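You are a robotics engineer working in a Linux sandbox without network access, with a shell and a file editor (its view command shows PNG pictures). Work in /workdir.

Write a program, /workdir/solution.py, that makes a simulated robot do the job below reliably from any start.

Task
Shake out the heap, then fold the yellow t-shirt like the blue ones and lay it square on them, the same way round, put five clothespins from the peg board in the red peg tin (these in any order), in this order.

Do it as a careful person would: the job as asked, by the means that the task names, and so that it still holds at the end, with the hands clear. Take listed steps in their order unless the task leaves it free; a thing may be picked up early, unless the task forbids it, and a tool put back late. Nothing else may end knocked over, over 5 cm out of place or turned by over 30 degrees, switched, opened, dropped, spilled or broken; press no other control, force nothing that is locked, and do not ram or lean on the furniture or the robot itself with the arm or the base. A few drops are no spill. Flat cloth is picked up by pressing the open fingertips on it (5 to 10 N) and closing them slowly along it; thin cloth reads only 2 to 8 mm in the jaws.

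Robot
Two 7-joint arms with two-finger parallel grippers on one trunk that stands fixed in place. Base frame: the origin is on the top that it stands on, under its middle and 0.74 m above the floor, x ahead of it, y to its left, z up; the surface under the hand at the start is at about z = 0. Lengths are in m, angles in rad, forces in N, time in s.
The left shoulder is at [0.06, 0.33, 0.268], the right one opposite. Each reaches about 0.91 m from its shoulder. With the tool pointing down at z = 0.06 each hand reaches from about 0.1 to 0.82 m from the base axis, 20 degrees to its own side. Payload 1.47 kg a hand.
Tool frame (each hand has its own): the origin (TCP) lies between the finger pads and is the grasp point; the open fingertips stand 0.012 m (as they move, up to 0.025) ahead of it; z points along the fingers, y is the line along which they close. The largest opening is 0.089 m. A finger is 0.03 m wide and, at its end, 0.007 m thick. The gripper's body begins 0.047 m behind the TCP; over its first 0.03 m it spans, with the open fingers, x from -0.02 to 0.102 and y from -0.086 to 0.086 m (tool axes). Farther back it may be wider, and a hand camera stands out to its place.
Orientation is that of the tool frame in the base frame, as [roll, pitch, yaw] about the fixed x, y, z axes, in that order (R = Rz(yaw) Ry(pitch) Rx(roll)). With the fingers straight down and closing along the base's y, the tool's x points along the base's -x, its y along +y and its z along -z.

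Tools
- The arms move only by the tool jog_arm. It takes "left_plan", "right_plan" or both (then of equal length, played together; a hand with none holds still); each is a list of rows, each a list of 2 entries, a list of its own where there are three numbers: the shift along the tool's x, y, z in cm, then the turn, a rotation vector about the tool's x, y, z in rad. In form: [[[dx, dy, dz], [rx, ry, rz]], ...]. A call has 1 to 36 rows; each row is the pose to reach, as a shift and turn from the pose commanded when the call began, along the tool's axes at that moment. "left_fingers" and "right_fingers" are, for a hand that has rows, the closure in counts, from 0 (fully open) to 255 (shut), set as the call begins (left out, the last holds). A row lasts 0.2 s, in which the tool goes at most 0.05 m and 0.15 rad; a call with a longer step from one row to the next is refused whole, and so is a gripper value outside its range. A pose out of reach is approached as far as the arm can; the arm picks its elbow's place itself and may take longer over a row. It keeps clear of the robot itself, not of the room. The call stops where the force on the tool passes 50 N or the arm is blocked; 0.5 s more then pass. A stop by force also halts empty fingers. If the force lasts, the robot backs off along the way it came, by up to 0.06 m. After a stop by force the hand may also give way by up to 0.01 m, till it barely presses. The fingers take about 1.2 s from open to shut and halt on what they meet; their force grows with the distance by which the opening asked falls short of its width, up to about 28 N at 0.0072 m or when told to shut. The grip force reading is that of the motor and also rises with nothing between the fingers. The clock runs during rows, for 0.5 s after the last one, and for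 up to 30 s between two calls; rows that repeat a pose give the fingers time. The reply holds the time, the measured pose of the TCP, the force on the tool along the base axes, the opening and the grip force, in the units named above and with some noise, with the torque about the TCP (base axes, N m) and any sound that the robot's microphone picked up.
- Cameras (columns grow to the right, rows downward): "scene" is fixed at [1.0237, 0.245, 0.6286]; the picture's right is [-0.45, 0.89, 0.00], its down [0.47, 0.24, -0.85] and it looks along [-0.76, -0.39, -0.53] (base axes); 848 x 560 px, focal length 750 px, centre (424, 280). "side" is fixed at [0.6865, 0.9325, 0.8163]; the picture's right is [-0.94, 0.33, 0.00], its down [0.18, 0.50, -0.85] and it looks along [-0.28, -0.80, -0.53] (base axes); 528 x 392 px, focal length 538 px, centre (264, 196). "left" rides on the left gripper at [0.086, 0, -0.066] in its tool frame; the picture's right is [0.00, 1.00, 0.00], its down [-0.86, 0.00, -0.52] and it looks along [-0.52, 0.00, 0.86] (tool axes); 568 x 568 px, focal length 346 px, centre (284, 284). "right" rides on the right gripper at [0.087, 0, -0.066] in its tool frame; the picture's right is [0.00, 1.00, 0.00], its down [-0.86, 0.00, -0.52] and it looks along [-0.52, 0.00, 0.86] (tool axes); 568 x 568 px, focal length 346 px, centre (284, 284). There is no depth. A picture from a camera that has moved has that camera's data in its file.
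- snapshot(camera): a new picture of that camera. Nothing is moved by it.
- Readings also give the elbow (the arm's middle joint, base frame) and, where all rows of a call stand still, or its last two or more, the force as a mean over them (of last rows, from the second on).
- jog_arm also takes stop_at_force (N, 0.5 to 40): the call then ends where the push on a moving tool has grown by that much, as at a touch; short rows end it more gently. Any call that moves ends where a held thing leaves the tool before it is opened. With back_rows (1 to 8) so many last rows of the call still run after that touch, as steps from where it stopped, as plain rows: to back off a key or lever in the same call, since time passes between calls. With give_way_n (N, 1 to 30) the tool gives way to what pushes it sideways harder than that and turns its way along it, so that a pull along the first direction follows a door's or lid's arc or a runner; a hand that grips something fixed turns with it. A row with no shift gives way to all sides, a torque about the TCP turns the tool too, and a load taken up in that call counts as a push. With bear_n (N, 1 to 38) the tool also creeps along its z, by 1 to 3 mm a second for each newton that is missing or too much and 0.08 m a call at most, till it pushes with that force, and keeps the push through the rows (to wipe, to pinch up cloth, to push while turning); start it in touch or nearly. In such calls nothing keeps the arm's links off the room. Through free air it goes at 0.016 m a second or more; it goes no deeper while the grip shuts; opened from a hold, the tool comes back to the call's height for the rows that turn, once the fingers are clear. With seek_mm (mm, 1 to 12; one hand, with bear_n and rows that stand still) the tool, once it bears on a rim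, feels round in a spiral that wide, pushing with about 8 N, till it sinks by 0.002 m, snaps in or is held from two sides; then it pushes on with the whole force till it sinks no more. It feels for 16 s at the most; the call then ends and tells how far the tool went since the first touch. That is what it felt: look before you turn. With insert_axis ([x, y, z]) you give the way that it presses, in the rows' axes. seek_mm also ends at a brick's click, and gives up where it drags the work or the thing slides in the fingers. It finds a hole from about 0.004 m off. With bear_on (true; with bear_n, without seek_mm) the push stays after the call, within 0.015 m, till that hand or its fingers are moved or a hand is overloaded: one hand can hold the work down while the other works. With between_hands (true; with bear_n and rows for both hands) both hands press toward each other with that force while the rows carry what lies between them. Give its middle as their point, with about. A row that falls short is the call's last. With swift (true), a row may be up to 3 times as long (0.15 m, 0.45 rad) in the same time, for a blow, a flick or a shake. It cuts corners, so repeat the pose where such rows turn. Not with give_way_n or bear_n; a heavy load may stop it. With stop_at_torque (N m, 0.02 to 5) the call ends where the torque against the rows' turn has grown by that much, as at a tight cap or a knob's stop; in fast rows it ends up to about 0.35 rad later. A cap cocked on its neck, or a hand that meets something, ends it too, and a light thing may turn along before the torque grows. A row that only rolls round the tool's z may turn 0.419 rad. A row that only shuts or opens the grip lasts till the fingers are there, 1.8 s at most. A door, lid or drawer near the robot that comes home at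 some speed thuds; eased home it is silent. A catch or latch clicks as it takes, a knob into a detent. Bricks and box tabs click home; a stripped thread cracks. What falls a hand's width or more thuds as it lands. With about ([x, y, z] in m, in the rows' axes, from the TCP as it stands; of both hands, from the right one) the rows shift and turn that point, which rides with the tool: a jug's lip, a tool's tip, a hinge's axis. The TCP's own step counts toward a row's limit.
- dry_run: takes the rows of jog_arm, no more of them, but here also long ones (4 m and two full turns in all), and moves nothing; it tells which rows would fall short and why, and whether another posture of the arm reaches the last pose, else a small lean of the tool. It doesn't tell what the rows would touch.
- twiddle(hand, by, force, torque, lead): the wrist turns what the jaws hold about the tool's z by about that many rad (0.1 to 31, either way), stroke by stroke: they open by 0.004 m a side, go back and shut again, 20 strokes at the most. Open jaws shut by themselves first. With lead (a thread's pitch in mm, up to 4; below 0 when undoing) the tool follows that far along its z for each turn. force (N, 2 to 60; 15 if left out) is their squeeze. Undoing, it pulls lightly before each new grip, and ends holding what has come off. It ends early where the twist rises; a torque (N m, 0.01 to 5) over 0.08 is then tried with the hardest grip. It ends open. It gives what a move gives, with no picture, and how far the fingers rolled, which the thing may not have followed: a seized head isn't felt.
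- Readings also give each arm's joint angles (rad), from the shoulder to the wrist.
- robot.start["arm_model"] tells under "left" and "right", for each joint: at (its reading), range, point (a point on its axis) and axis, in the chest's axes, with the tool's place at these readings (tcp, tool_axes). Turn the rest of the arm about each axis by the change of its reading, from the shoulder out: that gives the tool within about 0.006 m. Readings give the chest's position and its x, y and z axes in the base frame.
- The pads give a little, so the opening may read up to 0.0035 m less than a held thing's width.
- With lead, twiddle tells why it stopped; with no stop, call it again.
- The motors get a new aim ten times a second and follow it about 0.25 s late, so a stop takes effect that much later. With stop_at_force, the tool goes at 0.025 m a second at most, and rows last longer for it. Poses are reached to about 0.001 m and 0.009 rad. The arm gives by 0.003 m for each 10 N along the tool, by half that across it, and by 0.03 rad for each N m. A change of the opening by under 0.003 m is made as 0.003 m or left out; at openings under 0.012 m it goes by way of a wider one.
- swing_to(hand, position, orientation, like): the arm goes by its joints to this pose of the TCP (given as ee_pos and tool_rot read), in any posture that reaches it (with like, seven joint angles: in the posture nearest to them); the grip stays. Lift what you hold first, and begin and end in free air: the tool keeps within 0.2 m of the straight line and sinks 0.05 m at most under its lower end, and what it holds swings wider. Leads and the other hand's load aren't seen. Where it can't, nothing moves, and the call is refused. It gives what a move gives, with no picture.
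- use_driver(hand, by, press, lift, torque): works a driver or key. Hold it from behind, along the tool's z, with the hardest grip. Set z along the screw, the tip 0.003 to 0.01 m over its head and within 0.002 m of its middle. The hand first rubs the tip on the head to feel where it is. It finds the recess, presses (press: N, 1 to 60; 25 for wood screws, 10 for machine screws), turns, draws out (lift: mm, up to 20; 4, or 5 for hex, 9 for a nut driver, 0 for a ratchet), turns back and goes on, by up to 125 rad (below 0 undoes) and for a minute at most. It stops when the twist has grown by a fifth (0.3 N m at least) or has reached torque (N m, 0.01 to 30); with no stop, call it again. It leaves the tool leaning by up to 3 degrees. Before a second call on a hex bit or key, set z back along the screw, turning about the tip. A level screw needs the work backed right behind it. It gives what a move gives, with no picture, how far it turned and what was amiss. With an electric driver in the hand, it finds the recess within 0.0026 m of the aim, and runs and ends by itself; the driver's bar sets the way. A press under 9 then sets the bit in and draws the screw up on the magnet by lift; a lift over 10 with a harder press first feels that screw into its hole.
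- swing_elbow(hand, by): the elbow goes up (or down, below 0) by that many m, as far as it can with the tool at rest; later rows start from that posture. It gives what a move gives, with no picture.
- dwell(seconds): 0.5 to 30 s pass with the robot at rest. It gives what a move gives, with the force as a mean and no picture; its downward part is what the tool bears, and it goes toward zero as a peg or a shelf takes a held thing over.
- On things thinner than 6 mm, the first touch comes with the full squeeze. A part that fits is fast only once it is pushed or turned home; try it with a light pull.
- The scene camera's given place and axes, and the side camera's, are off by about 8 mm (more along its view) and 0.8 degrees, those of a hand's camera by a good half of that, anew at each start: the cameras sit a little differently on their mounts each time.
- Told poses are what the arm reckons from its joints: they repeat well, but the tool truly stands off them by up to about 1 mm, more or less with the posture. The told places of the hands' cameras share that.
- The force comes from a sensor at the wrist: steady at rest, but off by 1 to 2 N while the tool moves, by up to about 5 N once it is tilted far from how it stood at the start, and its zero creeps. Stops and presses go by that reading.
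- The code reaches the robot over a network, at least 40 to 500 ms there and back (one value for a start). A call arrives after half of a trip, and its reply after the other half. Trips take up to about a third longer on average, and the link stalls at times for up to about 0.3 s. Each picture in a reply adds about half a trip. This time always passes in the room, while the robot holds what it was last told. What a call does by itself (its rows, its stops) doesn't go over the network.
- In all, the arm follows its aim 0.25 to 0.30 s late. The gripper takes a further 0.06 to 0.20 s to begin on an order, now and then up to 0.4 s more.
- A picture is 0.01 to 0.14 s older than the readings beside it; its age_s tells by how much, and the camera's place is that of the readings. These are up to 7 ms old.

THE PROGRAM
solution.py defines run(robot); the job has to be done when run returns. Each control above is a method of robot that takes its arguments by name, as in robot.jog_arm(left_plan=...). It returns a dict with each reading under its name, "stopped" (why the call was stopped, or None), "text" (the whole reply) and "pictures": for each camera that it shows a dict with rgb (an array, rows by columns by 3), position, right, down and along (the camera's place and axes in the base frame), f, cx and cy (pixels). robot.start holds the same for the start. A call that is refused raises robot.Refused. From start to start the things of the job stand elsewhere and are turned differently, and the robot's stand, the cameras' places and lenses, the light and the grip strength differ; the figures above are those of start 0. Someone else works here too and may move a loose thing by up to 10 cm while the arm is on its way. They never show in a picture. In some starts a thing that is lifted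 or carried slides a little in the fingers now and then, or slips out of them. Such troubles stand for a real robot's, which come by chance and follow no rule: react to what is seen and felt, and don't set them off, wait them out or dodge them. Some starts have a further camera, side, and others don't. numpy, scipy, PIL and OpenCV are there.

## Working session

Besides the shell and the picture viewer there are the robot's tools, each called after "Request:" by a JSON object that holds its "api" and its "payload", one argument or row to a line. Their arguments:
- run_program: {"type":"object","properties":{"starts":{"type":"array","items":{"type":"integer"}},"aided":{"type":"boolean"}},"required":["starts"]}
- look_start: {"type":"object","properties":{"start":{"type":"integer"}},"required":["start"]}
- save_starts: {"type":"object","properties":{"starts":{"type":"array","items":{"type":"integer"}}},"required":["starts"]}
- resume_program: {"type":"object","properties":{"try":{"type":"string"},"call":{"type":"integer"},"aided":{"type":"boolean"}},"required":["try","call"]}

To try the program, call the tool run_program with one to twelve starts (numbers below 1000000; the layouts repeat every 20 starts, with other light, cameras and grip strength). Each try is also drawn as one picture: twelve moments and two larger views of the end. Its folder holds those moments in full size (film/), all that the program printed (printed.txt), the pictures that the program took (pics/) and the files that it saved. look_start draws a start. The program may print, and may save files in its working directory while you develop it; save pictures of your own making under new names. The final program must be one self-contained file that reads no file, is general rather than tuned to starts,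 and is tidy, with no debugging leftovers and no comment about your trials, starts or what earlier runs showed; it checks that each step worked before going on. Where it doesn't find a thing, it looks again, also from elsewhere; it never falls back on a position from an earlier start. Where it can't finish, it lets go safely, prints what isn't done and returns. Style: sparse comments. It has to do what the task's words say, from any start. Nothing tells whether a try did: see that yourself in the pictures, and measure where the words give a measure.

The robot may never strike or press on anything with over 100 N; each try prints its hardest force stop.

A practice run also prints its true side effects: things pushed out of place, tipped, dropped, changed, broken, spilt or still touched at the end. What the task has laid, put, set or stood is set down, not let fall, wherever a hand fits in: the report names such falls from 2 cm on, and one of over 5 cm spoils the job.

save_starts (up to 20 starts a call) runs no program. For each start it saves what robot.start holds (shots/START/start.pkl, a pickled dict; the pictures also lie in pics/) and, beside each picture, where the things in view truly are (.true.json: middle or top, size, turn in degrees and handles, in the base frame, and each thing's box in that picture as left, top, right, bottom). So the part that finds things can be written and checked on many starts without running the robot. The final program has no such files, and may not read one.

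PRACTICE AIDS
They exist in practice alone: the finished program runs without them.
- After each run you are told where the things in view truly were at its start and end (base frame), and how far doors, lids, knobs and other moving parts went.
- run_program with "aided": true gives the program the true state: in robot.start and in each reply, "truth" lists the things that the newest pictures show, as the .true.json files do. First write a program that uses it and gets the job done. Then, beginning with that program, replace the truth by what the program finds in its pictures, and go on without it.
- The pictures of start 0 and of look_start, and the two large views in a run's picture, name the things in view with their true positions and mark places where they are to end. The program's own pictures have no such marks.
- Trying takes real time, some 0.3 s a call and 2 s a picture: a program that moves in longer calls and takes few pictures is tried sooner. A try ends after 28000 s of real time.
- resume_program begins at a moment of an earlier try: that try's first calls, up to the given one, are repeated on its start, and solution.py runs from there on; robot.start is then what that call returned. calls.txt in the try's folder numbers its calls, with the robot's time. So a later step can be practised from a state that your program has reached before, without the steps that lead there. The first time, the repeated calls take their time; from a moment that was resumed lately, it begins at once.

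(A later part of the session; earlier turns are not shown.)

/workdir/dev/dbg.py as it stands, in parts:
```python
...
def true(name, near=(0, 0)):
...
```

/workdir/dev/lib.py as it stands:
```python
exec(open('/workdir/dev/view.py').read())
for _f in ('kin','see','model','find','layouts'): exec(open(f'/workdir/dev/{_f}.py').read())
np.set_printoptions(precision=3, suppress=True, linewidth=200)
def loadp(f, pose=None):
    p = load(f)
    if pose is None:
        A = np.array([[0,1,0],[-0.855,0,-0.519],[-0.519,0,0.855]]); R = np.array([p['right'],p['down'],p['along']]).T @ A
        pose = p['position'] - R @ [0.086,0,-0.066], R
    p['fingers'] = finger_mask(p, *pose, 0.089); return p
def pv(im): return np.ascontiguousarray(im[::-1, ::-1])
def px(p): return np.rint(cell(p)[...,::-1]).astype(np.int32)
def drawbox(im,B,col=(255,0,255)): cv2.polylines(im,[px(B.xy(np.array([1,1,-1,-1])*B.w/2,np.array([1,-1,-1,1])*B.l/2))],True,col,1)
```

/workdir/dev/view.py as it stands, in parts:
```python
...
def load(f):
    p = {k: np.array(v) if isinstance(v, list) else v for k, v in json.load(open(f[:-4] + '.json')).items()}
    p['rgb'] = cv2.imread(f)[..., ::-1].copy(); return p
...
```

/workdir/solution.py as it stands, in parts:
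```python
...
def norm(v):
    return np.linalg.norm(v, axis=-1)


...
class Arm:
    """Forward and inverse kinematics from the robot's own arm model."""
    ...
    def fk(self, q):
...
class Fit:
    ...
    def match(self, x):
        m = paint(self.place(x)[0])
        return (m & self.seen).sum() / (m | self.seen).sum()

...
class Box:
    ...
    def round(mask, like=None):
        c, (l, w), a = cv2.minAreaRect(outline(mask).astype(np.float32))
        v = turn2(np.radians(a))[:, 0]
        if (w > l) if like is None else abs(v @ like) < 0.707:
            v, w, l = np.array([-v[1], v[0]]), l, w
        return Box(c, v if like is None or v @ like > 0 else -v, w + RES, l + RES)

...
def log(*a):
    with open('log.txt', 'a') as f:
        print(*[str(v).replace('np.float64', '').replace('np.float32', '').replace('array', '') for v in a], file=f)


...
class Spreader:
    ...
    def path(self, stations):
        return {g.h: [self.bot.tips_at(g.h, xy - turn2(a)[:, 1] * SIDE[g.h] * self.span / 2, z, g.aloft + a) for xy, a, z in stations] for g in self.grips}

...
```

```bash
cd /workdir/dev && cat > fa.py <<'EOF'
import re,glob,sys,numpy as np
sys.path.insert(0,'..')
import solution as S
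arm={h:S.Arm(S.MODEL,h) for h in S.HANDS}
out=[]
for f in sorted(glob.glob('../runs/0[12]*/log.txt')):
    call=None
    for l in open(f):
        m=re.match(r'\[(\d+)\]',l)
        if m: call=int(m.group(1))
        m=re.match(r'\s+([lr]) p=(\[.*?\]) o=.* q=(\[.*?\])',l)
        if m:
            h='left' if m.group(1)=='l' else 'right'
            q=np.array(eval(m.group(3)))
            p,R,pts,ax=arm[h].fk(q)
            t=np.linspace(0,1,21)[:,None]
            seg=pts[3]+(pts[5]-pts[3])*t
            d=S.norm(seg[:,:2]); k=np.argmin(d)
            out.append((d[k],f[8:-8],call,h,seg[k].round(3),q.round(2),p.round(3),pts[3].round(3)))
out.sort(key=lambda r:r[0])
print(len(out))
seen=set()
for r in out:
    key=(r[1],r[3],r[2]//8)
    if key in seen: continue
    seen.add(key); print(round(r[0],3),*r[1:])
    if len(seen)>22: break
EOF
python3 fa.py; grep -l "leant\|blocked" ../runs/*/log.txt
```

```text
14612
0.024 023_start1 74 right [ 0.017 -0.016  0.384] [-1.01 -1.03  1.92  1.64  1.03  1.24  0.78] [0.239 0.232 0.082] [-0.038 -0.083  0.402]
0.027 023_start0 64 right [ 0.021 -0.016  0.399] [-0.68 -0.68  1.98  2.05  0.78  0.95 -0.18] [0.141 0.165 0.082] [-0.065 -0.167  0.483]
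0.031 023_start6 72 right [ 0.026 -0.017  0.386] [-1.12 -1.02  2.04  1.48  0.94  1.23  0.92] [0.232 0.265 0.081] [-0.013 -0.074  0.401]
0.033 027_start7 105 right [ 0.028 -0.018  0.386] [-1.12 -1.02  2.02  1.51  0.96  1.23  0.87] [0.246 0.254 0.08 ] [-0.013 -0.074  0.401]
0.033 017_start6 73 right [ 0.03  -0.015  0.386] [-1.14 -1.02  2.06  1.46  0.93  1.23  0.94] [0.236 0.268 0.081] [-0.009 -0.072  0.4  ]
0.039 023_start7 189 right [ 0.029 -0.026  0.371] [-0.81 -0.73  2.1   2.12  0.89  0.83 -0.67] [0.171 0.142 0.025] [-0.056 -0.144  0.469]
0.04 023_start4 68 right [ 0.036 -0.017  0.387] [-1.14 -1.02  2.02  1.5   0.96  1.24  0.9 ] [0.259 0.252 0.083] [-0.006 -0.072  0.401]
0.04 027_start8 67 right [ 0.031 -0.026  0.386] [-1.18 -1.04  2.04  1.44  0.94  1.24  0.87] [0.257 0.263 0.081] [ 0.001 -0.068  0.396]
0.042 023_start8 239 right [ 0.035 -0.023  0.368] [-1.2  -1.07  2.13  1.52  0.97  1.11  0.87] [0.271 0.248 0.027] [ 0.004 -0.062  0.385]
0.043 027_start2 224 right [ 0.037 -0.023  0.405] [-0.87 -0.7   2.08  1.97  0.96  0.81  2.25] [0.189 0.218 0.086] [-0.041 -0.141  0.475]
0.046 027_start7 67 right [ 0.037 -0.028  0.376] [-0.87 -0.66  2.19  2.12  0.8   0.77 -0.76] [0.168 0.145 0.026] [-0.04  -0.147  0.48 ]
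0.049 015_start7 79 right [ 0.029 -0.039  0.363] [-0.36 -0.93  1.58  2.35  1.08  1.13  0.92] [0.168 0.067 0.082] [-0.141 -0.197  0.443]
0.049 015_start7 82 right [ 0.038 -0.032  0.33 ] [-0.5  -0.81  1.83  2.36  1.11  0.89  0.93] [0.168 0.072 0.029] [-0.11  -0.179  0.46 ]
0.05 015_start5 184 right [ 0.041 -0.029  0.346] [-0.63 -0.69  1.97  2.3   0.96  0.79 -0.78] [0.166 0.095 0.027] [-0.076 -0.172  0.481]
0.051 015_start5 182 right [ 0.034 -0.037  0.382] [-0.46 -0.72  1.73  2.28  0.92  0.97 -0.77] [0.164 0.095 0.08 ] [-0.096 -0.195  0.482]
0.051 015_start10 274 right [ 0.029 -0.042  0.363] [ 2.79  0.94 -1.57  2.37  1.1   1.14  1.03] [0.168 0.062 0.082] [-0.144 -0.198  0.441]
0.052 027_start2 222 right [ 0.042 -0.032  0.396] [-1.01 -0.77  2.18  1.94  1.04  0.77  2.14] [0.225 0.214 0.047] [-0.023 -0.116  0.458]
0.054 015_start3 200 right [ 0.033 -0.042  0.343] [-0.51 -0.81  1.82  2.36  1.1   0.9   0.64] [0.176 0.073 0.034] [-0.107 -0.178  0.462]
0.054 015_start3 199 right [ 0.034 -0.042  0.343] [-0.52 -0.81  1.82  2.36  1.1   0.9   0.64] [0.176 0.071 0.033] [-0.107 -0.177  0.462]
0.056 015_start3 247 right [ 0.038 -0.041  0.371] [-0.76 -0.75  1.99  2.21  0.97  0.84 -0.56] [0.203 0.107 0.028] [-0.063 -0.147  0.468]
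0.056 015_start6 112 right [ 0.041 -0.039  0.368] [-0.77 -0.78  1.98  2.21  1.    0.86 -0.65] [0.212 0.105 0.026] [-0.065 -0.142  0.463]
0.057 015_start6 110 right [ 0.043 -0.038  0.391] [-0.63 -0.79  1.76  2.19  0.95  1.03 -0.63] [0.21  0.105 0.082] [-0.084 -0.162  0.468]
0.058 015_start7 176 right [ 0.044 -0.037  0.33 ] [-0.51 -0.79  1.84  2.39  1.1   0.87 -0.88] [0.175 0.061 0.025] [-0.105 -0.179  0.464]
../runs/006_start3/log.txt
../runs/015_start10/log.txt
../runs/015_start3/log.txt
../runs/015_start7/log.txt
../runs/027_start7/log.txt
```

View /workdir/start0/pics/000_scene.png

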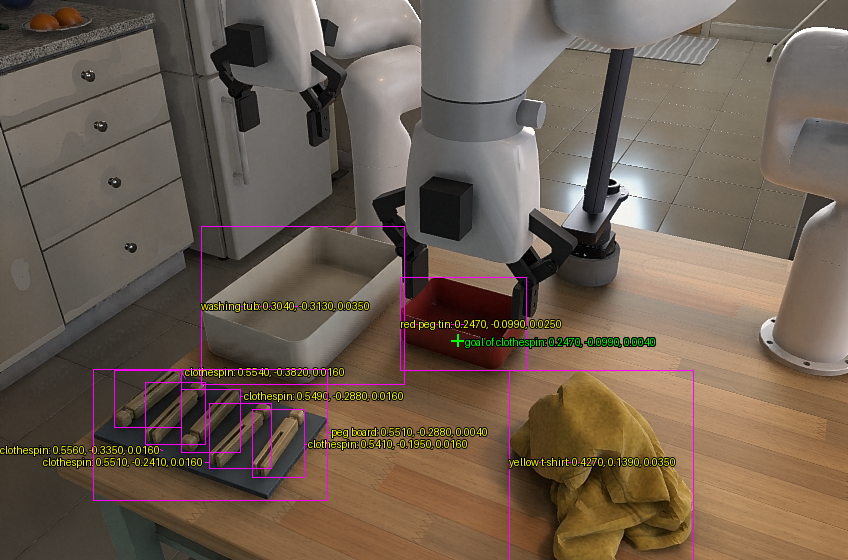

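```bash
cd /workdir/dev && for f in 006_start3 015_start10 015_start3 015_start7; do echo == $f; grep -n -B3 "leant\|blocked" ../runs/$f/log.txt | cut -c1-260 | head -14; done; cat > fb.py <<'EOF'
import sys,numpy as np
sys.path.insert(0,'..')
import solution as S
arm={h:S.Arm(S.MODEL,h) for h in S.HANDS}
p,R,pts,ax=arm['right'].fk(np.array([-0.532,-0.909,1.709,2.482,1.222,0.991,-0.003]))
print(pts.round(3),p)
EOF
python3 fb.py
```

```text
== 006_start3
246-      r p=[0.4317, -0.1669, 0.1336] o=0.0448 F=[7.6, -19.2, -12.8] q=[0.271, -0.047, 0.126, 2.377, 0.058, 0.855, -0.581] ez=0.5631
247-      left hand out of reach, approached as far as the arm can: row 5 (row 5: the arm would meet the other arm; short by 0.022 m and 0.052 rad) | right hand out of reach, approached as far as the arm can: row 5 (row 5: the arm would meet the other arm; sho
248-      tee c=[[0.486, -0.128, 0.006], [0.473, -0.16, 0.005], [0.211, -0.075, 0.005], [0.424, 0.012, 0.001]] n=[0.392, -0.049, 0.063] open=0.35 top=0.078
249:[65] jog_arm real=917 t=125.5 left_plan=6 right_plan=6 STOP:stopped in row 1 (left hand): the arm was blocked (hand on the other arm); the commanded pose is now the measured one
250-      l p=[0.4443, -0.0653, 0.1925] o=0.0451 F=[-2.0, 0.9, 0.5] q=[-1.157, -0.834, 1.656, 1.848, 0.859, 1.182, 1.234] ez=0.4612
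251-      r p=[0.4312, -0.1673, 0.1329] o=0.0448 F=[2.3, -0.6, -0.9] q=[0.265, -0.04, 0.126, 2.372, 0.068, 0.864, -0.581] ez=0.5632
252:      left hand out of reach, approached as far as the arm can: row 1 (row 1: the arm would meet the other arm; short by 0.021 m and 0.035 rad) | right hand out of reach, approached as far as the arm can: row 1 (row 1: the arm would meet the other arm; sho
--
261-      r p=[0.4304, -0.1673, 0.1231] o=0.0 F=[0.4, 0.1, 0.1] q=[0.267, -0.03, 0.129, 2.393, 0.061, 0.822, -0.581] ez=0.5618
262-      stops so far: 2, the hardest at 50 N
263-      tee c=[[0.486, -0.128, 0.006], [0.473, -0.16, 0.005], [0.211, -0.075, 0.005], [0.424, 0.012, 0.001]] n=[0.392, -0.049, 0.063] open=0.35 top=0.078
264:[68] jog_arm real=924 t=129.4 swift=True left_plan=13 right_plan=13 STOP:stopped in row 2 (left hand): the arm was blocked (arm near the other arm); the commanded pose is now the measured one
265-      l p=[0.4457, -0.0657, 0.1829] o=0.0 F=[-0.4, 0.1, -0.3] q=[-1.171, -0.841, 1.679, 1.855, 0.869, 1.162, 1.225] ez=0.4591
266-      r p=[0.43, -0.167, 0.1223] o=0.0 F=[-0.1, 0.2, -0.3] q=[0.267, -0.028, 0.129, 2.393, 0.063, 0.822, -0.585] ez=0.5619
== 015_start10
817-[277] jog_arm real=4196 t=506.7 bear_n=7.2 left_plan=3 right_plan=3
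818-      l p=[0.5978, 0.2157, 0.0272] o=0.0454 F=[-1.0, 0.4, 7.2] q=[0.318, 0.555, -0.117, 1.902, 0.099, 0.695, -1.059] ez=0.4901
819-      r p=[0.1692, 0.0636, 0.0277] o=0.0454 F=[1.1, -0.2, 5.8] q=[2.655, 0.813, -1.326, 2.386, 1.126, 0.901, 1.03] ez=0.46
820:[278] jog_arm real=4211 t=507.8 bear_n=7.2 left_plan=4 left_fingers=255 right_plan=4 right_fingers=255 STOP:stopped in row 3 (right hand): the arm was blocked (forearm on the robot's body); the commanded pose is now the measured one
821-      l p=[0.5927, 0.2134, 0.0294] o=0.0032 F=[0.1, 0.4, 2.4] q=[0.319, 0.538, -0.113, 1.923, 0.098, 0.691, -1.052] ez=0.4929
822-      r p=[0.1727, 0.0699, 0.0308] o=0.0045 F=[0.6, -0.5, 4.3] q=[2.637, 0.819, -1.326, 2.365, 1.114, 0.906, 1.038] ez=0.459
823:      the right forearm leant on something, up to 30 N | stops so far: 1 | stopped in row 3 (right hand): the arm was blocked (forearm on the robot's body); the commanded pose is now the measured one
824:MISHAP stopped in row 3 (right hand): the arm was blocked (forearm on the robot's body); the commanded pose is now the measured one
== 015_start3
566-[198] jog_arm real=2937 t=390.2 bear_n=6.9 left_plan=3 right_plan=3
567-      l p=[0.4909, 0.3224, 0.0254] o=0.0464 F=[-1.8, 0.3, 8.2] q=[0.307, 0.269, -0.278, 2.389, 0.157, 0.501, -1.145] ez=0.537
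568-      r p=[0.1725, 0.0554, 0.0297] o=0.0464 F=[-0.3, 0.2, 5.8] q=[-0.469, -0.791, 1.798, 2.417, 1.114, 0.878, 0.613] ez=0.4659
569:[199] jog_arm real=2955 t=391.6 bear_n=6.9 left_plan=4 left_fingers=255 right_plan=4 right_fingers=255 STOP:stopped in row 4 (right hand): the arm was blocked (forearm on the robot's body); the commanded pose is now the measured one
570-      l p=[0.4764, 0.3146, 0.0277] o=0.0041 F=[-0.4, -0.2, 1.3] q=[0.321, 0.225, -0.272, 2.445, 0.15, 0.482, -1.124] ez=0.5421
571-      r p=[0.1754, 0.0721, 0.0324] o=0.0076 F=[0.4, -1.6, 5.6] q=[-0.515, -0.806, 1.819, 2.36, 1.101, 0.897, 0.637] ez=0.4611
572:      the right forearm leant on something, up to 37 N | hardest press of base, trunk or arm so far: 35 N | stops so far: 1 | stopped in row 4 (right hand): the arm was blocked (forearm on the robot's body); the commanded pose is now the measured one
573:MISHAP stopped in row 4 (right hand): the arm was blocked (forearm on the robot's body); the commanded pose is now the measured one
--
814-      l p=[0.4865, 0.3454, 0.0256] o=0.0456 F=[-1.6, 0.3, 5.8] q=[0.255, 0.258, -0.278, 2.407, 0.15, 0.492, -1.047] ez=0.5381
815-      r p=[0.1697, 0.0172, 0.0263] o=0.0459 F=[0.5, 0.0, 6.8] q=[-0.309, -1.246, 1.62, 2.519, 1.424, 1.272, 0.918] ez=0.3591
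816-      hardest press of base, trunk or arm so far: 35 N | stops so far: 1
817:[266] jog_arm real=4140 t=526.0 bear_n=7.45 left_plan=4 left_fingers=255 right_plan=4 right_fingers=255 STOP:stopped in row 3 (right hand): the arm was blocked (forearm on the robot's body); the commanded pose is now the measured one
818-      l p=[0.4794, 0.3392, 0.0274] o=0.0097 F=[-1.5, -1.2, 3.4] q=[0.26, 0.234, -0.271, 2.433, 0.15, 0.489, -1.038] ez=0.5411
== 015_start7
202-[81] jog_arm real=1115 t=155.3 bear_n=6.95 left_plan=3 right_plan=3
203-      l p=[0.6359, 0.1634, 0.0276] o=0.0456 F=[-0.8, 0.0, 5.5] q=[2.691, -0.998, -2.169, 1.606, -0.916, 1.056, -1.22] ez=0.402
204-      r p=[0.1676, 0.0692, 0.0263] o=0.0459 F=[-0.2, 0.2, 5.0] q=[-0.501, -0.81, 1.834, 2.368, 1.112, 0.89, 0.92] ez=0.4599
205:[82] jog_arm real=1128 t=156.3 bear_n=6.95 left_plan=4 left_fingers=255 right_plan=4 right_fingers=255 STOP:stopped in row 2 (right hand): the arm was blocked (forearm on the robot's body); the commanded pose is now the measured one
206-      l p=[0.6338, 0.1636, 0.0293] o=0.0039 F=[-0.2, -0.3, 3.3] q=[2.686, -0.993, -2.162, 1.611, -0.918, 1.063, -1.216] ez=0.403
207-      r p=[0.1682, 0.0724, 0.0283] o=0.0045 F=[0.2, 0.0, 3.5] q=[-0.501, -0.812, 1.831, 2.361, 1.107, 0.892, 0.927] ez=0.4599
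208:      the right forearm leant on something, up to 35 N | stops so far: 1 | stopped in row 2 (right hand): the arm was blocked (forearm on the robot's body); the commanded pose is now the measured one
209:MISHAP stopped in row 2 (right hand): the arm was blocked (forearm on the robot's body); the commanded pose is now the measured one
[[ 0.06  -0.33   0.268]
 [ 0.06  -0.33   0.268]
 [-0.139 -0.213  0.448]
 [-0.117 -0.166  0.442]
 [ 0.151 -0.012  0.276]
 [ 0.151 -0.012  0.276]
 [ 0.224  0.01   0.178]] [0.223 0.01  0.029]
```

View /workdir/start0/pics/000_side.png

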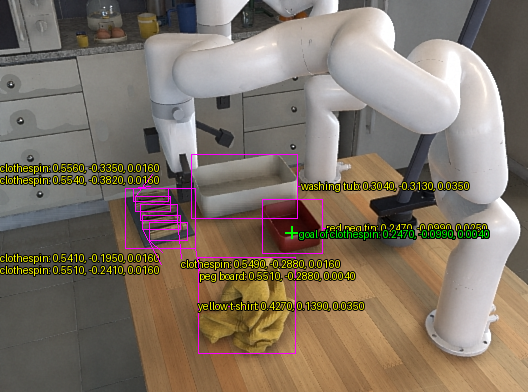

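```bash
cd /workdir/dev && grep -h -A2 "swing_elbow" ../runs/*/log.txt | cut -c1-250 | head -40; cat > fb.py <<'EOF'
import sys,json,re,glob,numpy as np
sys.path.insert(0,'..')
import solution as S
def plane(cam,a,b):
    j=json.load(open(f'../start0/pics/000_{cam}.json'))
    j={k:np.array(v) for k,v in j.items() if k in('position','right','down','along','f','cx','cy')}
    ray=lambda p:j['along']+j['right']*(p[0]-j['cx'])/j['f']+j['down']*(p[1]-j['cy'])/j['f']
    n=np.cross(ray(a),ray(b)); n/=np.linalg.norm(n); return n,n@j['position']
try:
    (n1,d1),(n2,d2)=plane('scene',(596,200),(622,50)),plane('side',(416,185),(476,8))
    for z in (0.1,0.3,0.5): print(np.linalg.solve([n1,n2,[0,0,1]],[d1,d2,z]))
except Exception as e: print(e, open('../start0/pics/000_scene.json').read()[:500])
EOF
python3 fb.py
```

```text
[-0.021  0.006  0.1  ]
[-0.056  0.006  0.3  ]
[-0.092  0.005  0.5  ]
```

```bash
cd /workdir/dev && cat > fa.py <<'EOF'
import re,glob,sys,numpy as np
sys.path.insert(0,'..')
import solution as S
arm={h:S.Arm(S.MODEL,h) for h in S.HANDS}
out=[]
for f in sorted(glob.glob('../runs/0[12]*/log.txt')):
    call=None
    for l in open(f):
        m=re.match(r'\[(\d+)\]',l)
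        if m: call=int(m.group(1)); bear='bear_n' in l; stop='forearm' in l
        m=re.match(r'\s+([lr]) p=(\[.*?\]) o=.* q=(\[.*?\])',l)
        if m:
            h='left' if m.group(1)=='l' else 'right'
            q=np.array(eval(m.group(3)))
            p,R,pts,ax=arm[h].fk(q)
            t=np.linspace(0,1,21)[:,None]
            seg=pts[3]+(pts[5]-pts[3])*t
            d=S.norm(seg[:,:2]+np.outer(seg[:,2],[0.185,0])); k=np.argmin(d)
            out.append((d[k],f[8:-8],call,h,'bear' if bear else '','STOP' if stop else '',seg[k].round(3),q.round(2),p.round(3)))
out.sort(key=lambda r:r[0])
print(len(out), [(t,sum(r[0]<t for r in out)) for t in (0.08,0.1,0.12,0.14,0.16)])
seen=set()
for r in out:
    key=(r[1],r[3],r[2]//8)
    if (key in seen or len(seen)>16) and not (r[5] and r[3]=='right'): continue
    seen.add(key); print(round(r[0],3),*r[1:])
print([ (round(r[0],3),r[1],r[2]) for r in out if r[3]=='left'][:5])
EOF
python3 fa.py
```

```text
14612 [(0.08, np.int64(0)), (0.1, np.int64(43)), (0.12, np.int64(185)), (0.14, np.int64(266)), (0.16, np.int64(372))]
0.08 023_start1 74 right   [-0.005 -0.043  0.391] [-1.01 -1.03  1.92  1.64  1.03  1.24  0.78] [0.239 0.232 0.082]
0.09 015_start3 266 right bear STOP [-0.001 -0.071  0.304] [-0.33 -1.25  1.62  2.5   1.42  1.26  0.92] [0.174 0.024 0.029]
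0.091 023_start0 66 right bear  [ 0.015 -0.031  0.384] [-0.84 -0.69  2.21  2.06  0.79  0.8  -0.18] [0.142 0.166 0.027]
0.091 023_start6 72 right   [ 0.007 -0.045  0.394] [-1.12 -1.02  2.04  1.48  0.94  1.23  0.92] [0.232 0.265 0.081]
0.092 027_start7 105 right   [ 0.007 -0.046  0.393] [-1.12 -1.02  2.02  1.51  0.96  1.23  0.87] [0.246 0.254 0.08 ]
0.093 017_start6 76 right bear  [ 0.008 -0.046  0.388] [-1.14 -1.    2.18  1.59  0.92  1.05  0.91] [0.235 0.248 0.027]
0.094 015_start3 263 right   [-0.006 -0.076  0.329] [-0.29 -1.38  1.42  2.5   1.34  1.51  0.92] [0.169 0.015 0.081]
0.096 015_start7 82 right bear STOP [ 0.006 -0.063  0.358] [-0.5  -0.81  1.83  2.36  1.11  0.89  0.93] [0.168 0.072 0.029]
0.096 015_start7 79 right   [-0.007 -0.073  0.38 ] [-0.36 -0.93  1.58  2.35  1.08  1.13  0.92] [0.168 0.067 0.082]
0.097 023_start4 71 right bear  [ 0.003 -0.06   0.395] [-1.15 -1.    2.14  1.63  0.95  1.06  0.87] [0.257 0.233 0.029]
0.097 023_start8 239 right bear  [ 0.004 -0.062  0.385] [-1.2  -1.07  2.13  1.52  0.97  1.11  0.87] [0.271 0.248 0.027]
0.098 023_start7 189 right bear  [ 0.012 -0.049  0.39 ] [-0.81 -0.73  2.1   2.12  0.89  0.83 -0.67] [0.171 0.142 0.025]
0.098 027_start8 70 right bear  [ 0.008 -0.056  0.391] [-1.18 -1.02  2.16  1.58  0.93  1.07  0.84] [0.255 0.244 0.027]
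0.098 015_start10 274 right   [ 0.005 -0.064  0.374] [ 2.79  0.94 -1.57  2.37  1.1   1.14  1.03] [0.168 0.062 0.082]
0.099 015_start10 278 right bear STOP [ 0.009 -0.064  0.359] [ 2.64  0.82 -1.33  2.37  1.11  0.91  1.04] [0.174 0.07  0.031]
0.099 027_start0 52 left   [-0.081  0.099  0.391] [ 2.19  1.31 -2.74  2.04  0.77  1.81 -0.34] [0.31  0.18  0.499]
0.1 015_start10 121 left   [-0.082  0.099  0.391] [ 2.2   1.31 -2.74  2.04  0.77  1.8  -0.34] [0.311 0.18  0.498]
0.1 020_start4 119 right   [ 0.    -0.068  0.396] [-1.16 -1.15  1.37  2.    1.15  1.03 -0.07] [ 0.539 -0.02   0.26 ]
0.101 015_start3 199 right bear STOP [ 0.012 -0.063  0.361] [-0.52 -0.81  1.82  2.36  1.1   0.9   0.64] [0.176 0.071 0.033]
0.12 027_start7 83 right bear STOP [-0.01  -0.104  0.376] [-0.53 -0.91  1.71  2.48  1.22  0.99 -0.  ] [0.223 0.01  0.029]
[(np.float64(0.099), '027_start0', 52), (np.float64(0.1), '015_start10', 121), (np.float64(0.1), '017_start8', 49), (np.float64(0.101), '017_start0', 61), (np.float64(0.106), '015_start10', 56)]
```

```bash
cd /workdir/runs/027_start0 && grep -n "" log.txt | sed -n '/\[47\]/,/\[53\]/p;/\[65\]/,/\[70\]/p' | cut -c1-250; cd ../../dev; cat tn.py | head -30
```

```text
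120:[47] jog_arm real=517 t=99.9 left_plan=1 right_plan=1
121:      l p=[0.4482, 0.4059, 0.5659] o=0.004 F=[0.3, -1.6, -0.2] q=[0.976, 0.087, -1.3, 0.974, 0.105, 2.094, -0.265] ez=0.5591
122:      r p=[0.4447, -0.0702, 0.5675] o=0.0037 F=[0.1, 1.4, -0.6] q=[0.29, 0.042, 0.321, 1.042, -0.014, 1.812, -2.538] ez=0.559
123:[48] jog_arm real=542 t=104.2 swift=True left_plan=8 right_plan=8
124:      l p=[0.4487, 0.406, 0.5655] o=0.004 F=[0.3, -1.3, -0.4] q=[0.958, 0.079, -1.269, 0.977, 0.094, 2.091, -0.258] ez=0.559
125:      r p=[0.4448, -0.0705, 0.5676] o=0.0037 F=[0.4, 1.4, -0.7] q=[0.293, 0.042, 0.316, 1.042, -0.014, 1.812, -2.538] ez=0.559
126:site [0.26 0.27] -0.08 clear 0.031 score 0.028
127:[49] jog_arm real=571 t=109.0 swift=True left_plan=18 right_plan=18
128:      l p=[0.2785, 0.5058, 0.0409] o=0.004 F=[-0.1, -1.4, 0.1] q=[1.639, 0.323, -2.18, 2.892, 0.569, 0.506, -1.155] ez=0.5549
129:      r p=[0.2401, 0.0334, 0.0415] o=0.0037 F=[0.2, 1.0, -0.4] q=[0.588, 0.171, 0.504, 2.484, -0.166, 0.511, -1.834] ez=0.5489
130:[50] jog_arm real=582 t=110.5 left_plan=1 left_fingers=180 right_plan=1 right_fingers=180
131:      l p=[0.2788, 0.5054, 0.0408] o=0.026 F=[0.0, 0.1, 0.1] q=[1.641, 0.325, -2.176, 2.894, 0.569, 0.506, -1.154] ez=0.555
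132:      r p=[0.2401, 0.0336, 0.0414] o=0.0257 F=[0.3, -0.3, -0.2] q=[0.588, 0.173, 0.504, 2.482, -0.166, 0.513, -1.834] ez=0.5489
133:[51] jog_arm real=591 t=112.3 left_plan=4 right_plan=4
134:      l p=[0.2816, 0.5413, 0.0788] o=0.026 F=[-0.1, 0.2, -0.2] q=[1.555, 0.401, -2.238, 2.789, 0.515, 0.674, -1.218] ez=0.5498
135:      r p=[0.2368, -0.0022, 0.0792] o=0.0257 F=[0.5, -0.2, -0.3] q=[0.541, -0.059, 0.539, 2.587, 0.058, 0.606, -2.033] ez=0.5628
136:[52] jog_arm real=595 t=115.5 swift=True left_plan=10 left_fingers=0 right_plan=10 right_fingers=0
137:      l p=[0.3101, 0.1797, 0.4984] o=0.0887 F=[0.8, 0.4, -0.5] q=[2.194, 1.307, -2.744, 2.035, 0.77, 1.813, -0.34] ez=0.3908
138:      r p=[0.2802, -0.3006, 0.3001] o=0.0887 F=[0.2, 0.1, -0.3] q=[-0.26, -0.953, 0.241, 2.534, 0.197, 1.545, -0.33] ez=0.479
139:[53] snapshot real=597 t=None camera=left
177:[65] jog_arm real=724 t=146.2 swift=True left_plan=8 right_plan=8
178:      l p=[0.4481, 0.4054, 0.5659] o=0.0028 F=[-0.1, -1.6, -0.7] q=[0.89, 0.052, -1.157, 0.983, 0.061, 2.087, -0.234] ez=0.56
179:      r p=[0.4451, -0.0678, 0.5672] o=0.0031 F=[0.1, 1.0, -0.7] q=[-0.059, 0.047, 0.698, 1.049, -0.037, 1.801, 0.625] ez=0.559
180:site [0.25 0.26] -0.08 clear 0.033 score 0.03
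181:[66] jog_arm real=755 t=150.7 swift=True left_plan=18 right_plan=18
182:      l p=[0.2694, 0.4962, 0.0409] o=0.0028 F=[-0.2, -1.0, 0.1] q=[0.37, -0.511, -1.225, 2.869, -0.826, 0.688, -0.171] ez=0.5322
183:      r p=[0.2329, 0.0291, 0.0408] o=0.0031 F=[0.4, 1.2, -0.2] q=[0.244, 0.206, 0.845, 2.505, -0.314, 0.518, 1.438] ez=0.548
184:[67] jog_arm real=772 t=153.5 left_plan=1 left_fingers=180 right_plan=1 right_fingers=180
185:      l p=[0.2693, 0.495, 0.0409] o=0.026 F=[-0.2, 0.2, 0.1] q=[0.368, -0.513, -1.22, 2.873, -0.826, 0.689, -0.168] ez=0.5321
186:      r p=[0.2327, 0.0294, 0.0408] o=0.0264 F=[0.2, -0.2, -0.5] q=[0.243, 0.206, 0.846, 2.505, -0.312, 0.517, 1.436] ez=0.548
187:[68] jog_arm real=780 t=155.2 left_plan=4 right_plan=4
188:      l p=[0.2721, 0.5313, 0.0793] o=0.026 F=[0.1, 0.1, 0.2] q=[0.295, -0.602, -1.143, 2.766, -0.754, 0.862, -0.276] ez=0.5219
189:      r p=[0.2303, -0.0064, 0.0792] o=0.0264 F=[0.4, 0.1, -0.2] q=[0.159, -0.124, 0.944, 2.613, 0.18, 0.604, 1.037] ez=0.5629
190:[69] jog_arm real=783 t=157.6 swift=True left_plan=7 left_fingers=0 right_plan=7 right_fingers=0
191:      l p=[0.3107, 0.18, 0.4984] o=0.0887 F=[0.9, 0.0, -0.3] q=[0.307, -0.881, 0.232, 2.108, -0.075, 1.417, 0.494] ez=0.4941
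192:      r p=[0.28, -0.2998, 0.2995] o=0.0883 F=[0.0, 0.2, 0.1] q=[0.169, -0.918, -0.023, 2.545, -0.016, 1.513, -0.042] ez=0.4882
193:[70] snapshot real=785 t=None camera=left
exec(open('/workdir/dev/lib.py').read())
import re
for d in sys.argv[1:]:
    d='/workdir/runs/'+d; fs=sorted(glob.glob(d+'/pics/*_left.png'))[1:]
    ns=[int(m.group(1)) for m in map(re.compile(r'\[(\d+)\] snapshot.*camera=left').match,open(d+'/log.txt')) if m]
    for f,n in zip(fs,ns):
        m,ok=tin_mask(loadp(f))
        if m.any(): print(n, GRID[m][:,1].max().round(3), end=' | ')
```

```bash
cd /workdir/runs && for f in $(grep -l RESULT 02[3-7]*/log.txt); do echo $f; grep -h "^packet\|^RESULT" $f | tail -3 | cut -c1-200; done; cat ../dev/pl.py; cat ../dev/lg.sh
```

```text
023_start1/log.txt
packet [0.402 0.244] 20.8 size 0.202 0.213 outer 0.207 0.222 fill 0.955 out 0.008 motif 0.0038 [0.005 0.054] 
packet [0.547 0.543] 19.8 size 0.195 0.206 outer 0.199 0.217 fill 0.95 out 0.009 motif 0.0045 [0.006 0.059] 
RESULT off [0.007 0.006] turn -2.0 edges [-0.002  0.015 -0.005  0.002] None
023_start5/log.txt
packet [0.404 0.213] 30.9 size 0.2 0.212 outer 0.205 0.221 fill 0.955 out 0.009 motif 0.004 [0.009 0.058] 
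packet [0.483 0.533] 20.5 size 0.206 0.207 outer 0.212 0.214 fill 0.957 out 0.005 motif 0.004 [-0.003  0.065] 
RESULT off [-0.013 -0.004] turn -10.5 edges [ 0.031  0.006  0.007 -0.   ] None
023_start6/log.txt
packet [0.458 0.228] 26.5 size 0.196 0.21 outer 0.203 0.222 fill 0.953 out 0.011 motif 0.0039 [0.004 0.049] 
packet [0.574 0.539] 18.5 size 0.195 0.202 outer 0.199 0.212 fill 0.955 out 0.008 motif 0.0041 [-0.006  0.054] 
RESULT off [-0.007  0.003] turn -7.5 edges [ 0.019  0.003 -0.002  0.004] None
023_start8/log.txt
packet [0.452 0.222] 25.1 size 0.201 0.205 outer 0.203 0.217 fill 0.95 out 0.005 motif 0.0037 [-0.012  0.056] 
packet [0.549 0.535] 20.6 size 0.204 0.197 outer 0.206 0.208 fill 0.95 out 0.007 motif 0.004 [-0.015  0.063] 
RESULT off [-0.012  0.001] turn -6.0 edges [ 0.029  0.006 -0.007 -0.003] None
024_start6/log.txt
packet [0.459 0.228] 27.5 size 0.196 0.211 outer 0.204 0.223 fill 0.947 out 0.012 motif 0.0039 [0.005 0.048] 
packet [0.58 0.53] 22.5 size 0.198 0.208 outer 0.201 0.219 fill 0.955 out 0.008 motif 0.004 [-0.006  0.055] 
RESULT off [0.002 0.005] turn -3.0 edges [0.009 0.009 0.    0.006] None []
025_start6/log.txt
packet [0.458 0.228] 26.5 size 0.197 0.21 outer 0.204 0.223 fill 0.948 out 0.011 motif 0.0039 [0.004 0.048] 
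packet [0.573 0.528] 21.0 size 0.183 0.204 outer 0.19 0.214 fill 0.954 out 0.007 motif 0.0033 [0.    0.058] 
RESULT off [ 0.    -0.001] turn -4.5 edges [ 0.001  0.007  0.003 -0.004] the folded shirt does not show its chest smoothly []
026_start6/log.txt
packet [0.458 0.228] 26.5 size 0.196 0.21 outer 0.204 0.222 fill 0.951 out 0.011 motif 0.0039 [0.004 0.048] 
packet [0.582 0.525] 27.0 size 0.195 0.209 outer 0.199 0.22 fill 0.955 out 0.009 motif 0.004 [-0.005  0.055] 
RESULT off [0.007 0.006] turn 1.5 edges [ 0.001  0.018 -0.002  0.001] None []
027_start2/log.txt
packet [0.398 0.214] 22.1 size 0.177 0.207 outer 0.19 0.219 fill 0.946 out 0.012 motif 0.0039 [-0.004  0.044] 
packet [0.543 0.504] 28.6 size 0.19 0.206 outer 0.205 0.213 fill 0.926 out 0.011 motif 0.0039 [-0.012  0.048] 
RESULT off [0.    0.007] turn 4.0 edges [ 0.01   0.015 -0.006  0.002] the folded shirt is not square []
027_start3/log.txt
packet [0.27  0.391] -13.6 size 0.182 0.216 outer 0.188 0.224 fill 0.948 out 0.009 motif 0.0039 [-0.004  0.045] 
packet [0.535 0.55 ] -22.4 size 0.185 0.202 outer 0.189 0.212 fill 0.946 out 0.008 motif 0.0036 [-0.019  0.055] 
RESULT off [-0.007  0.003] turn -7.5 edges [0.015 0.001 0.004 0.003] None []
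027_start7/log.txt
packet [0.341 0.24 ] 0.0 size 0.183 0.206 outer 0.188 0.215 fill 0.954 out 0.006 motif 0.0038 [0.008 0.044] 
packet [0.593 0.452] -7.0 size 0.198 0.212 outer 0.207 0.22 fill 0.948 out 0.006 motif 0.0043 [-0.003  0.053] 
RESULT off [-0.007 -0.002] turn -4.5 edges [ 0.021 -0.001  0.007 -0.001] None []
027_start8/log.txt
packet [0.426 0.226] 26.6 size 0.172 0.202 outer 0.176 0.209 fill 0.96 out 0.007 motif 0.0042 [-0.     0.054] 
packet [0.551 0.531] 18.6 size 0.174 0.203 outer 0.183 0.21 fill 0.96 out 0.007 motif 0.0042 [-0.013  0.062] 
RESULT off [-0.007 -0.   ] turn -8.0 edges [ 0.012 -0.006  0.002 -0.002] None []
# pl.py run starts: the last picture of the pile with the pile's outline from before
exec(open('/workdir/dev/lib.py').read())
ims=[]
for d in sys.argv[1:]:
    fs=[f for f in pics(d,'left') if load(f)['along'][2]<-0.95]
    Bs=[find_pile(loadp(f)) for f in fs if load(f)['position'][1]>0.4 and load(f)['position'][2]<0.58]
    Bs=[B for B in Bs if B]
    if not Bs: continue
    B=Bs[-1]; p=loadp(fs[-1]); r=0.0011
    im=ortho(p,0.042,x=(B.c[0]-0.17,B.c[0]+0.17),y=(B.c[1]-0.17,B.c[1]+0.17),res=r)
    q=B.xy(np.array([1,1,-1,-1])*B.w/2,np.array([1,-1,-1,1])*B.l/2); q=np.rint((B.c+0.17-q)/r)[:,::-1].astype(np.int32)
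    im=label(im,d); cv2.polylines(im,[q],True,(255,0,255),1); ims.append(im)
tile([ims[i:i+6] for i in range(0,len(ims),6)])
#!/bin/bash
# lg.sh run starts...: short logs
r=$1; shift
for s in "$@"; do echo "== $s"; awk '/^\[/{n=$1} /^(STATE|MISHAP|motif|ready|FOLD|packet|RESULT|REFUSED|peg|PEG|check|redo|sleeves)/{print n, $0}' /workdir/runs/${r}_start$s/log.txt | sed -E 's/corners.*len/len/; s/hem \(\(.*\)\) len/hem YES len/; s/STATE //; s/flat False //' | cut -c1-${W:-150}; done
```

```bash
cd /workdir/runs && for f in $(grep -l RESULT 02[37]*/log.txt); do echo $f; grep -h "TRUE" $f | tail -2 | cut -c1-330; done; cat 027_start8/printed.txt | tail -20; cat ../shots/3/pics/000_scene.true.json | python3 -c "
import json,sys
for t in json.load(sys.stdin) if True else []:
    if 'shirt' in t['name']: print(t)"
```

```text
023_start1/log.txt
   TRUE c=[0.411, 0.244, 0.013] own=[[0.33, 0.187, 0.013], [0.309, 0.261, 0.009], [0.4, 0.253, 0.015], [0.453, 0.234, 0.008]] neck=[0.301, 0.205, 0.003] top=0.041 corners=[[0.526, 0.182, 0.019], [0.458, 0.375, 0.006], [0.274, 0.291, 0.018], [0.343, 0.123, 0.01]]
   TRUE c=[0.559, 0.541, 0.046] own=[[0.477, 0.479, 0.042], [0.458, 0.55, 0.051], [0.548, 0.548, 0.054], [0.597, 0.523, 0.053]] neck=[0.452, 0.507, 0.041] top=0.07 corners=[[0.671, 0.487, 0.032], [0.604, 0.669, 0.045], [0.426, 0.597, 0.063], [0.489, 0.426, 0.005]]
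023_start5/log.txt
   TRUE c=[0.41, 0.219, 0.013] own=[[0.33, 0.15, 0.012], [0.314, 0.211, 0.015], [0.39, 0.295, 0.009], [0.453, 0.137, 0.014]] neck=[0.312, 0.17, 0.009] top=0.037 corners=[[0.537, 0.171, 0.023], [0.448, 0.346, 0.021], [0.28, 0.247, 0.028], [0.353, 0.095, 0.002]]
   TRUE c=[0.49, 0.538, 0.053] own=[[0.402, 0.469, 0.049], [0.387, 0.539, 0.053], [0.478, 0.611, 0.05], [0.522, 0.444, 0.055]] neck=[0.389, 0.512, 0.048] top=0.078 corners=[[0.612, 0.48, 0.063], [0.541, 0.66, 0.06], [0.367, 0.592, 0.06], [0.421, 0.411, 0.049]]
023_start6/log.txt
   TRUE c=[0.463, 0.229, 0.012] own=[[0.393, 0.161, 0.012], [0.362, 0.235, 0.01], [0.461, 0.261, 0.01], [0.466, 0.19, 0.017]] neck=[0.362, 0.192, 0.002] top=0.039 corners=[[0.588, 0.176, 0.007], [0.505, 0.358, 0.008], [0.335, 0.261, 0.021], [0.422, 0.1, 0.008]]
   TRUE c=[0.577, 0.54, 0.051] own=[[0.5, 0.472, 0.039], [0.477, 0.546, 0.047], [0.576, 0.571, 0.054], [0.573, 0.494, 0.057]] neck=[0.475, 0.518, 0.039] top=0.072 corners=[[0.695, 0.479, 0.048], [0.631, 0.664, 0.054], [0.443, 0.565, 0.054], [0.525, 0.411, 0.024]]
023_start8/log.txt
   TRUE c=[0.458, 0.227, 0.014] own=[[0.391, 0.157, 0.012], [0.357, 0.237, 0.011], [0.42, 0.237, 0.005], [0.527, 0.205, 0.013]] neck=[0.353, 0.183, 0.002] top=0.042 corners=[[0.579, 0.178, 0.025], [0.502, 0.347, 0.013], [0.32, 0.267, 0.022], [0.409, 0.11, 0.023]]
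   TRUE c=[0.556, 0.536, 0.051] own=[[0.486, 0.464, 0.04], [0.454, 0.557, 0.053], [0.514, 0.543, 0.046], [0.62, 0.505, 0.056]] neck=[0.451, 0.507, 0.038] top=0.073 corners=[[0.672, 0.482, 0.042], [0.611, 0.652, 0.051], [0.426, 0.597, 0.064], [0.505, 0.421, 0.045]]
027_start2/log.txt
   TRUE c=[0.404, 0.216, 0.014] own=[[0.339, 0.172, 0.014], [0.341, 0.196, 0.01], [0.39, 0.244, 0.014], [0.432, 0.123, 0.011]] neck=[0.297, 0.191, 0.002] top=0.038 corners=[[0.521, 0.17, 0.022], [0.457, 0.335, 0.015], [0.268, 0.228, 0.015], [0.316, 0.112, 0.016]]
   TRUE c=[0.546, 0.508, 0.055] own=[[0.484, 0.445, 0.055], [0.488, 0.481, 0.058], [0.529, 0.536, 0.056], [0.586, 0.411, 0.051]] neck=[0.441, 0.48, 0.043] top=0.076 corners=[[0.664, 0.477, 0.061], [0.592, 0.635, 0.059], [0.408, 0.516, 0.052], [0.469, 0.393, 0.062]]
027_start3/log.txt
   TRUE c=[0.276, 0.389, 0.013] own=[[0.192, 0.384, 0.008], [0.221, 0.434, 0.01], [0.239, 0.35, 0.022], [0.248, 0.321, 0.01]] neck=[0.166, 0.428, 0.002] top=0.035 corners=[[0.397, 0.453, 0.011], [0.192, 0.493, 0.003], [0.149, 0.355, 0.017], [0.342, 0.275, 0.016]]
   TRUE c=[0.544, 0.552, 0.055] own=[[0.453, 0.557, 0.05], [0.498, 0.604, 0.05], [0.506, 0.526, 0.061], [0.494, 0.482, 0.052]] neck=[0.449, 0.605, 0.043] top=0.082 corners=[[0.648, 0.607, 0.056], [0.483, 0.667, 0.046], [0.416, 0.502, 0.049], [0.591, 0.433, 0.052]]
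027_start7/log.txt
   TRUE c=[0.348, 0.24, 0.014] own=[[0.255, 0.202, 0.007], [0.281, 0.258, 0.014], [0.315, 0.22, 0.013], [0.381, 0.155, 0.019]] neck=[0.241, 0.257, 0.002] top=0.039 corners=[[0.443, 0.322, 0.019], [0.246, 0.333, 0.023], [0.253, 0.154, 0.009], [0.435, 0.151, 0.027]]
   TRUE c=[0.599, 0.452, 0.054] own=[[0.491, 0.411, 0.052], [0.536, 0.485, 0.051], [0.559, 0.433, 0.052], [0.619, 0.356, 0.061]] neck=[0.491, 0.483, 0.043] top=0.077 corners=[[0.7, 0.53, 0.062], [0.514, 0.564, 0.061], [0.49, 0.369, 0.052], [0.682, 0.356, 0.064]]
027_start8/log.txt
   TRUE c=[0.427, 0.226, 0.013] own=[[0.342, 0.197, 0.009], [0.344, 0.215, 0.007], [0.424, 0.169, 0.022], [0.424, 0.179, 0.015]] neck=[0.334, 0.186, 0.009] top=0.038 corners=[[0.55, 0.187, 0.016], [0.479, 0.342, 0.005], [0.305, 0.253, 0.02], [0.38, 0.106, 0.007]]
   TRUE c=[0.553, 0.529, 0.055] own=[[0.463, 0.488, 0.051], [0.466, 0.509, 0.051], [0.542, 0.471, 0.065], [0.545, 0.473, 0.056]] neck=[0.456, 0.505, 0.053] top=0.079 corners=[[0.673, 0.486, 0.058], [0.612, 0.639, 0.05], [0.432, 0.564, 0.045], [0.479, 0.42, 0.045]]Traceback (most recent call last):
  File "<string>", line 4, in <module>
    if 'shirt' in t['name']: print(t)
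                  ~^^^^^^^^
TypeError: string indices must be integers, not 'str'
```

```bash
cd /workdir && python3 -c "
import json
j=json.load(open('shots/3/pics/000_scene.true.json'))
print(type(j), list(j)[:5] if isinstance(j,dict) else '')
for k,v in j.items():
    if isinstance(v,list):
        for t in v:
            if 'shirt' in str(t.get('name')): print(t)
    else: print(k,v)
"; cd dev; python3 pl.py 023_start1 023_start5 023_start6 023_start8 026_start6 025_start6 027_start2 027_start3 027_start7 027_start8; cat lib.py | head -40
```

```text
<class 'dict'> ['time_s', 'things']
time_s 0.0
{'name': 'yellow t-shirt', 'centre': [0.527, 0.139, 0.035], 'corners': [[0.646, 0.146, 0.012], [0.545, 0.246, 0.002], [0.434, 0.141, 0.007], [0.518, 0.036, 0.007]], 'top_z': 0.116, 'own_corners': [[0.483, 0.147, 0.001], [0.533, 0.167, 0.002], [0.643, 0.149, 0.001], [0.487, 0.082, 0.001]], 'lies_open': 0.18, 'neck': [0.557, 0.14, 0.057], 'box': [481, 326, 619, 469]}
exec(open('/workdir/dev/view.py').read())
for _f in ('kin','see','model','find','layouts'): exec(open(f'/workdir/dev/{_f}.py').read())
np.set_printoptions(precision=3, suppress=True, linewidth=200)
def loadp(f, pose=None):
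    p = load(f)
    if pose is None:
        A = np.array([[0,1,0],[-0.855,0,-0.519],[-0.519,0,0.855]]); R = np.array([p['right'],p['down'],p['along']]).T @ A
        pose = p['position'] - R @ [0.086,0,-0.066], R
    p['fingers'] = finger_mask(p, *pose, 0.089); return p
def pv(im): return np.ascontiguousarray(im[::-1, ::-1])
def px(p): return np.rint(cell(p)[...,::-1]).astype(np.int32)
def drawbox(im,B,col=(255,0,255)): cv2.polylines(im,[px(B.xy(np.array([1,1,-1,-1])*B.w/2,np.array([1,-1,-1,1])*B.l/2))],True,col,1)
```

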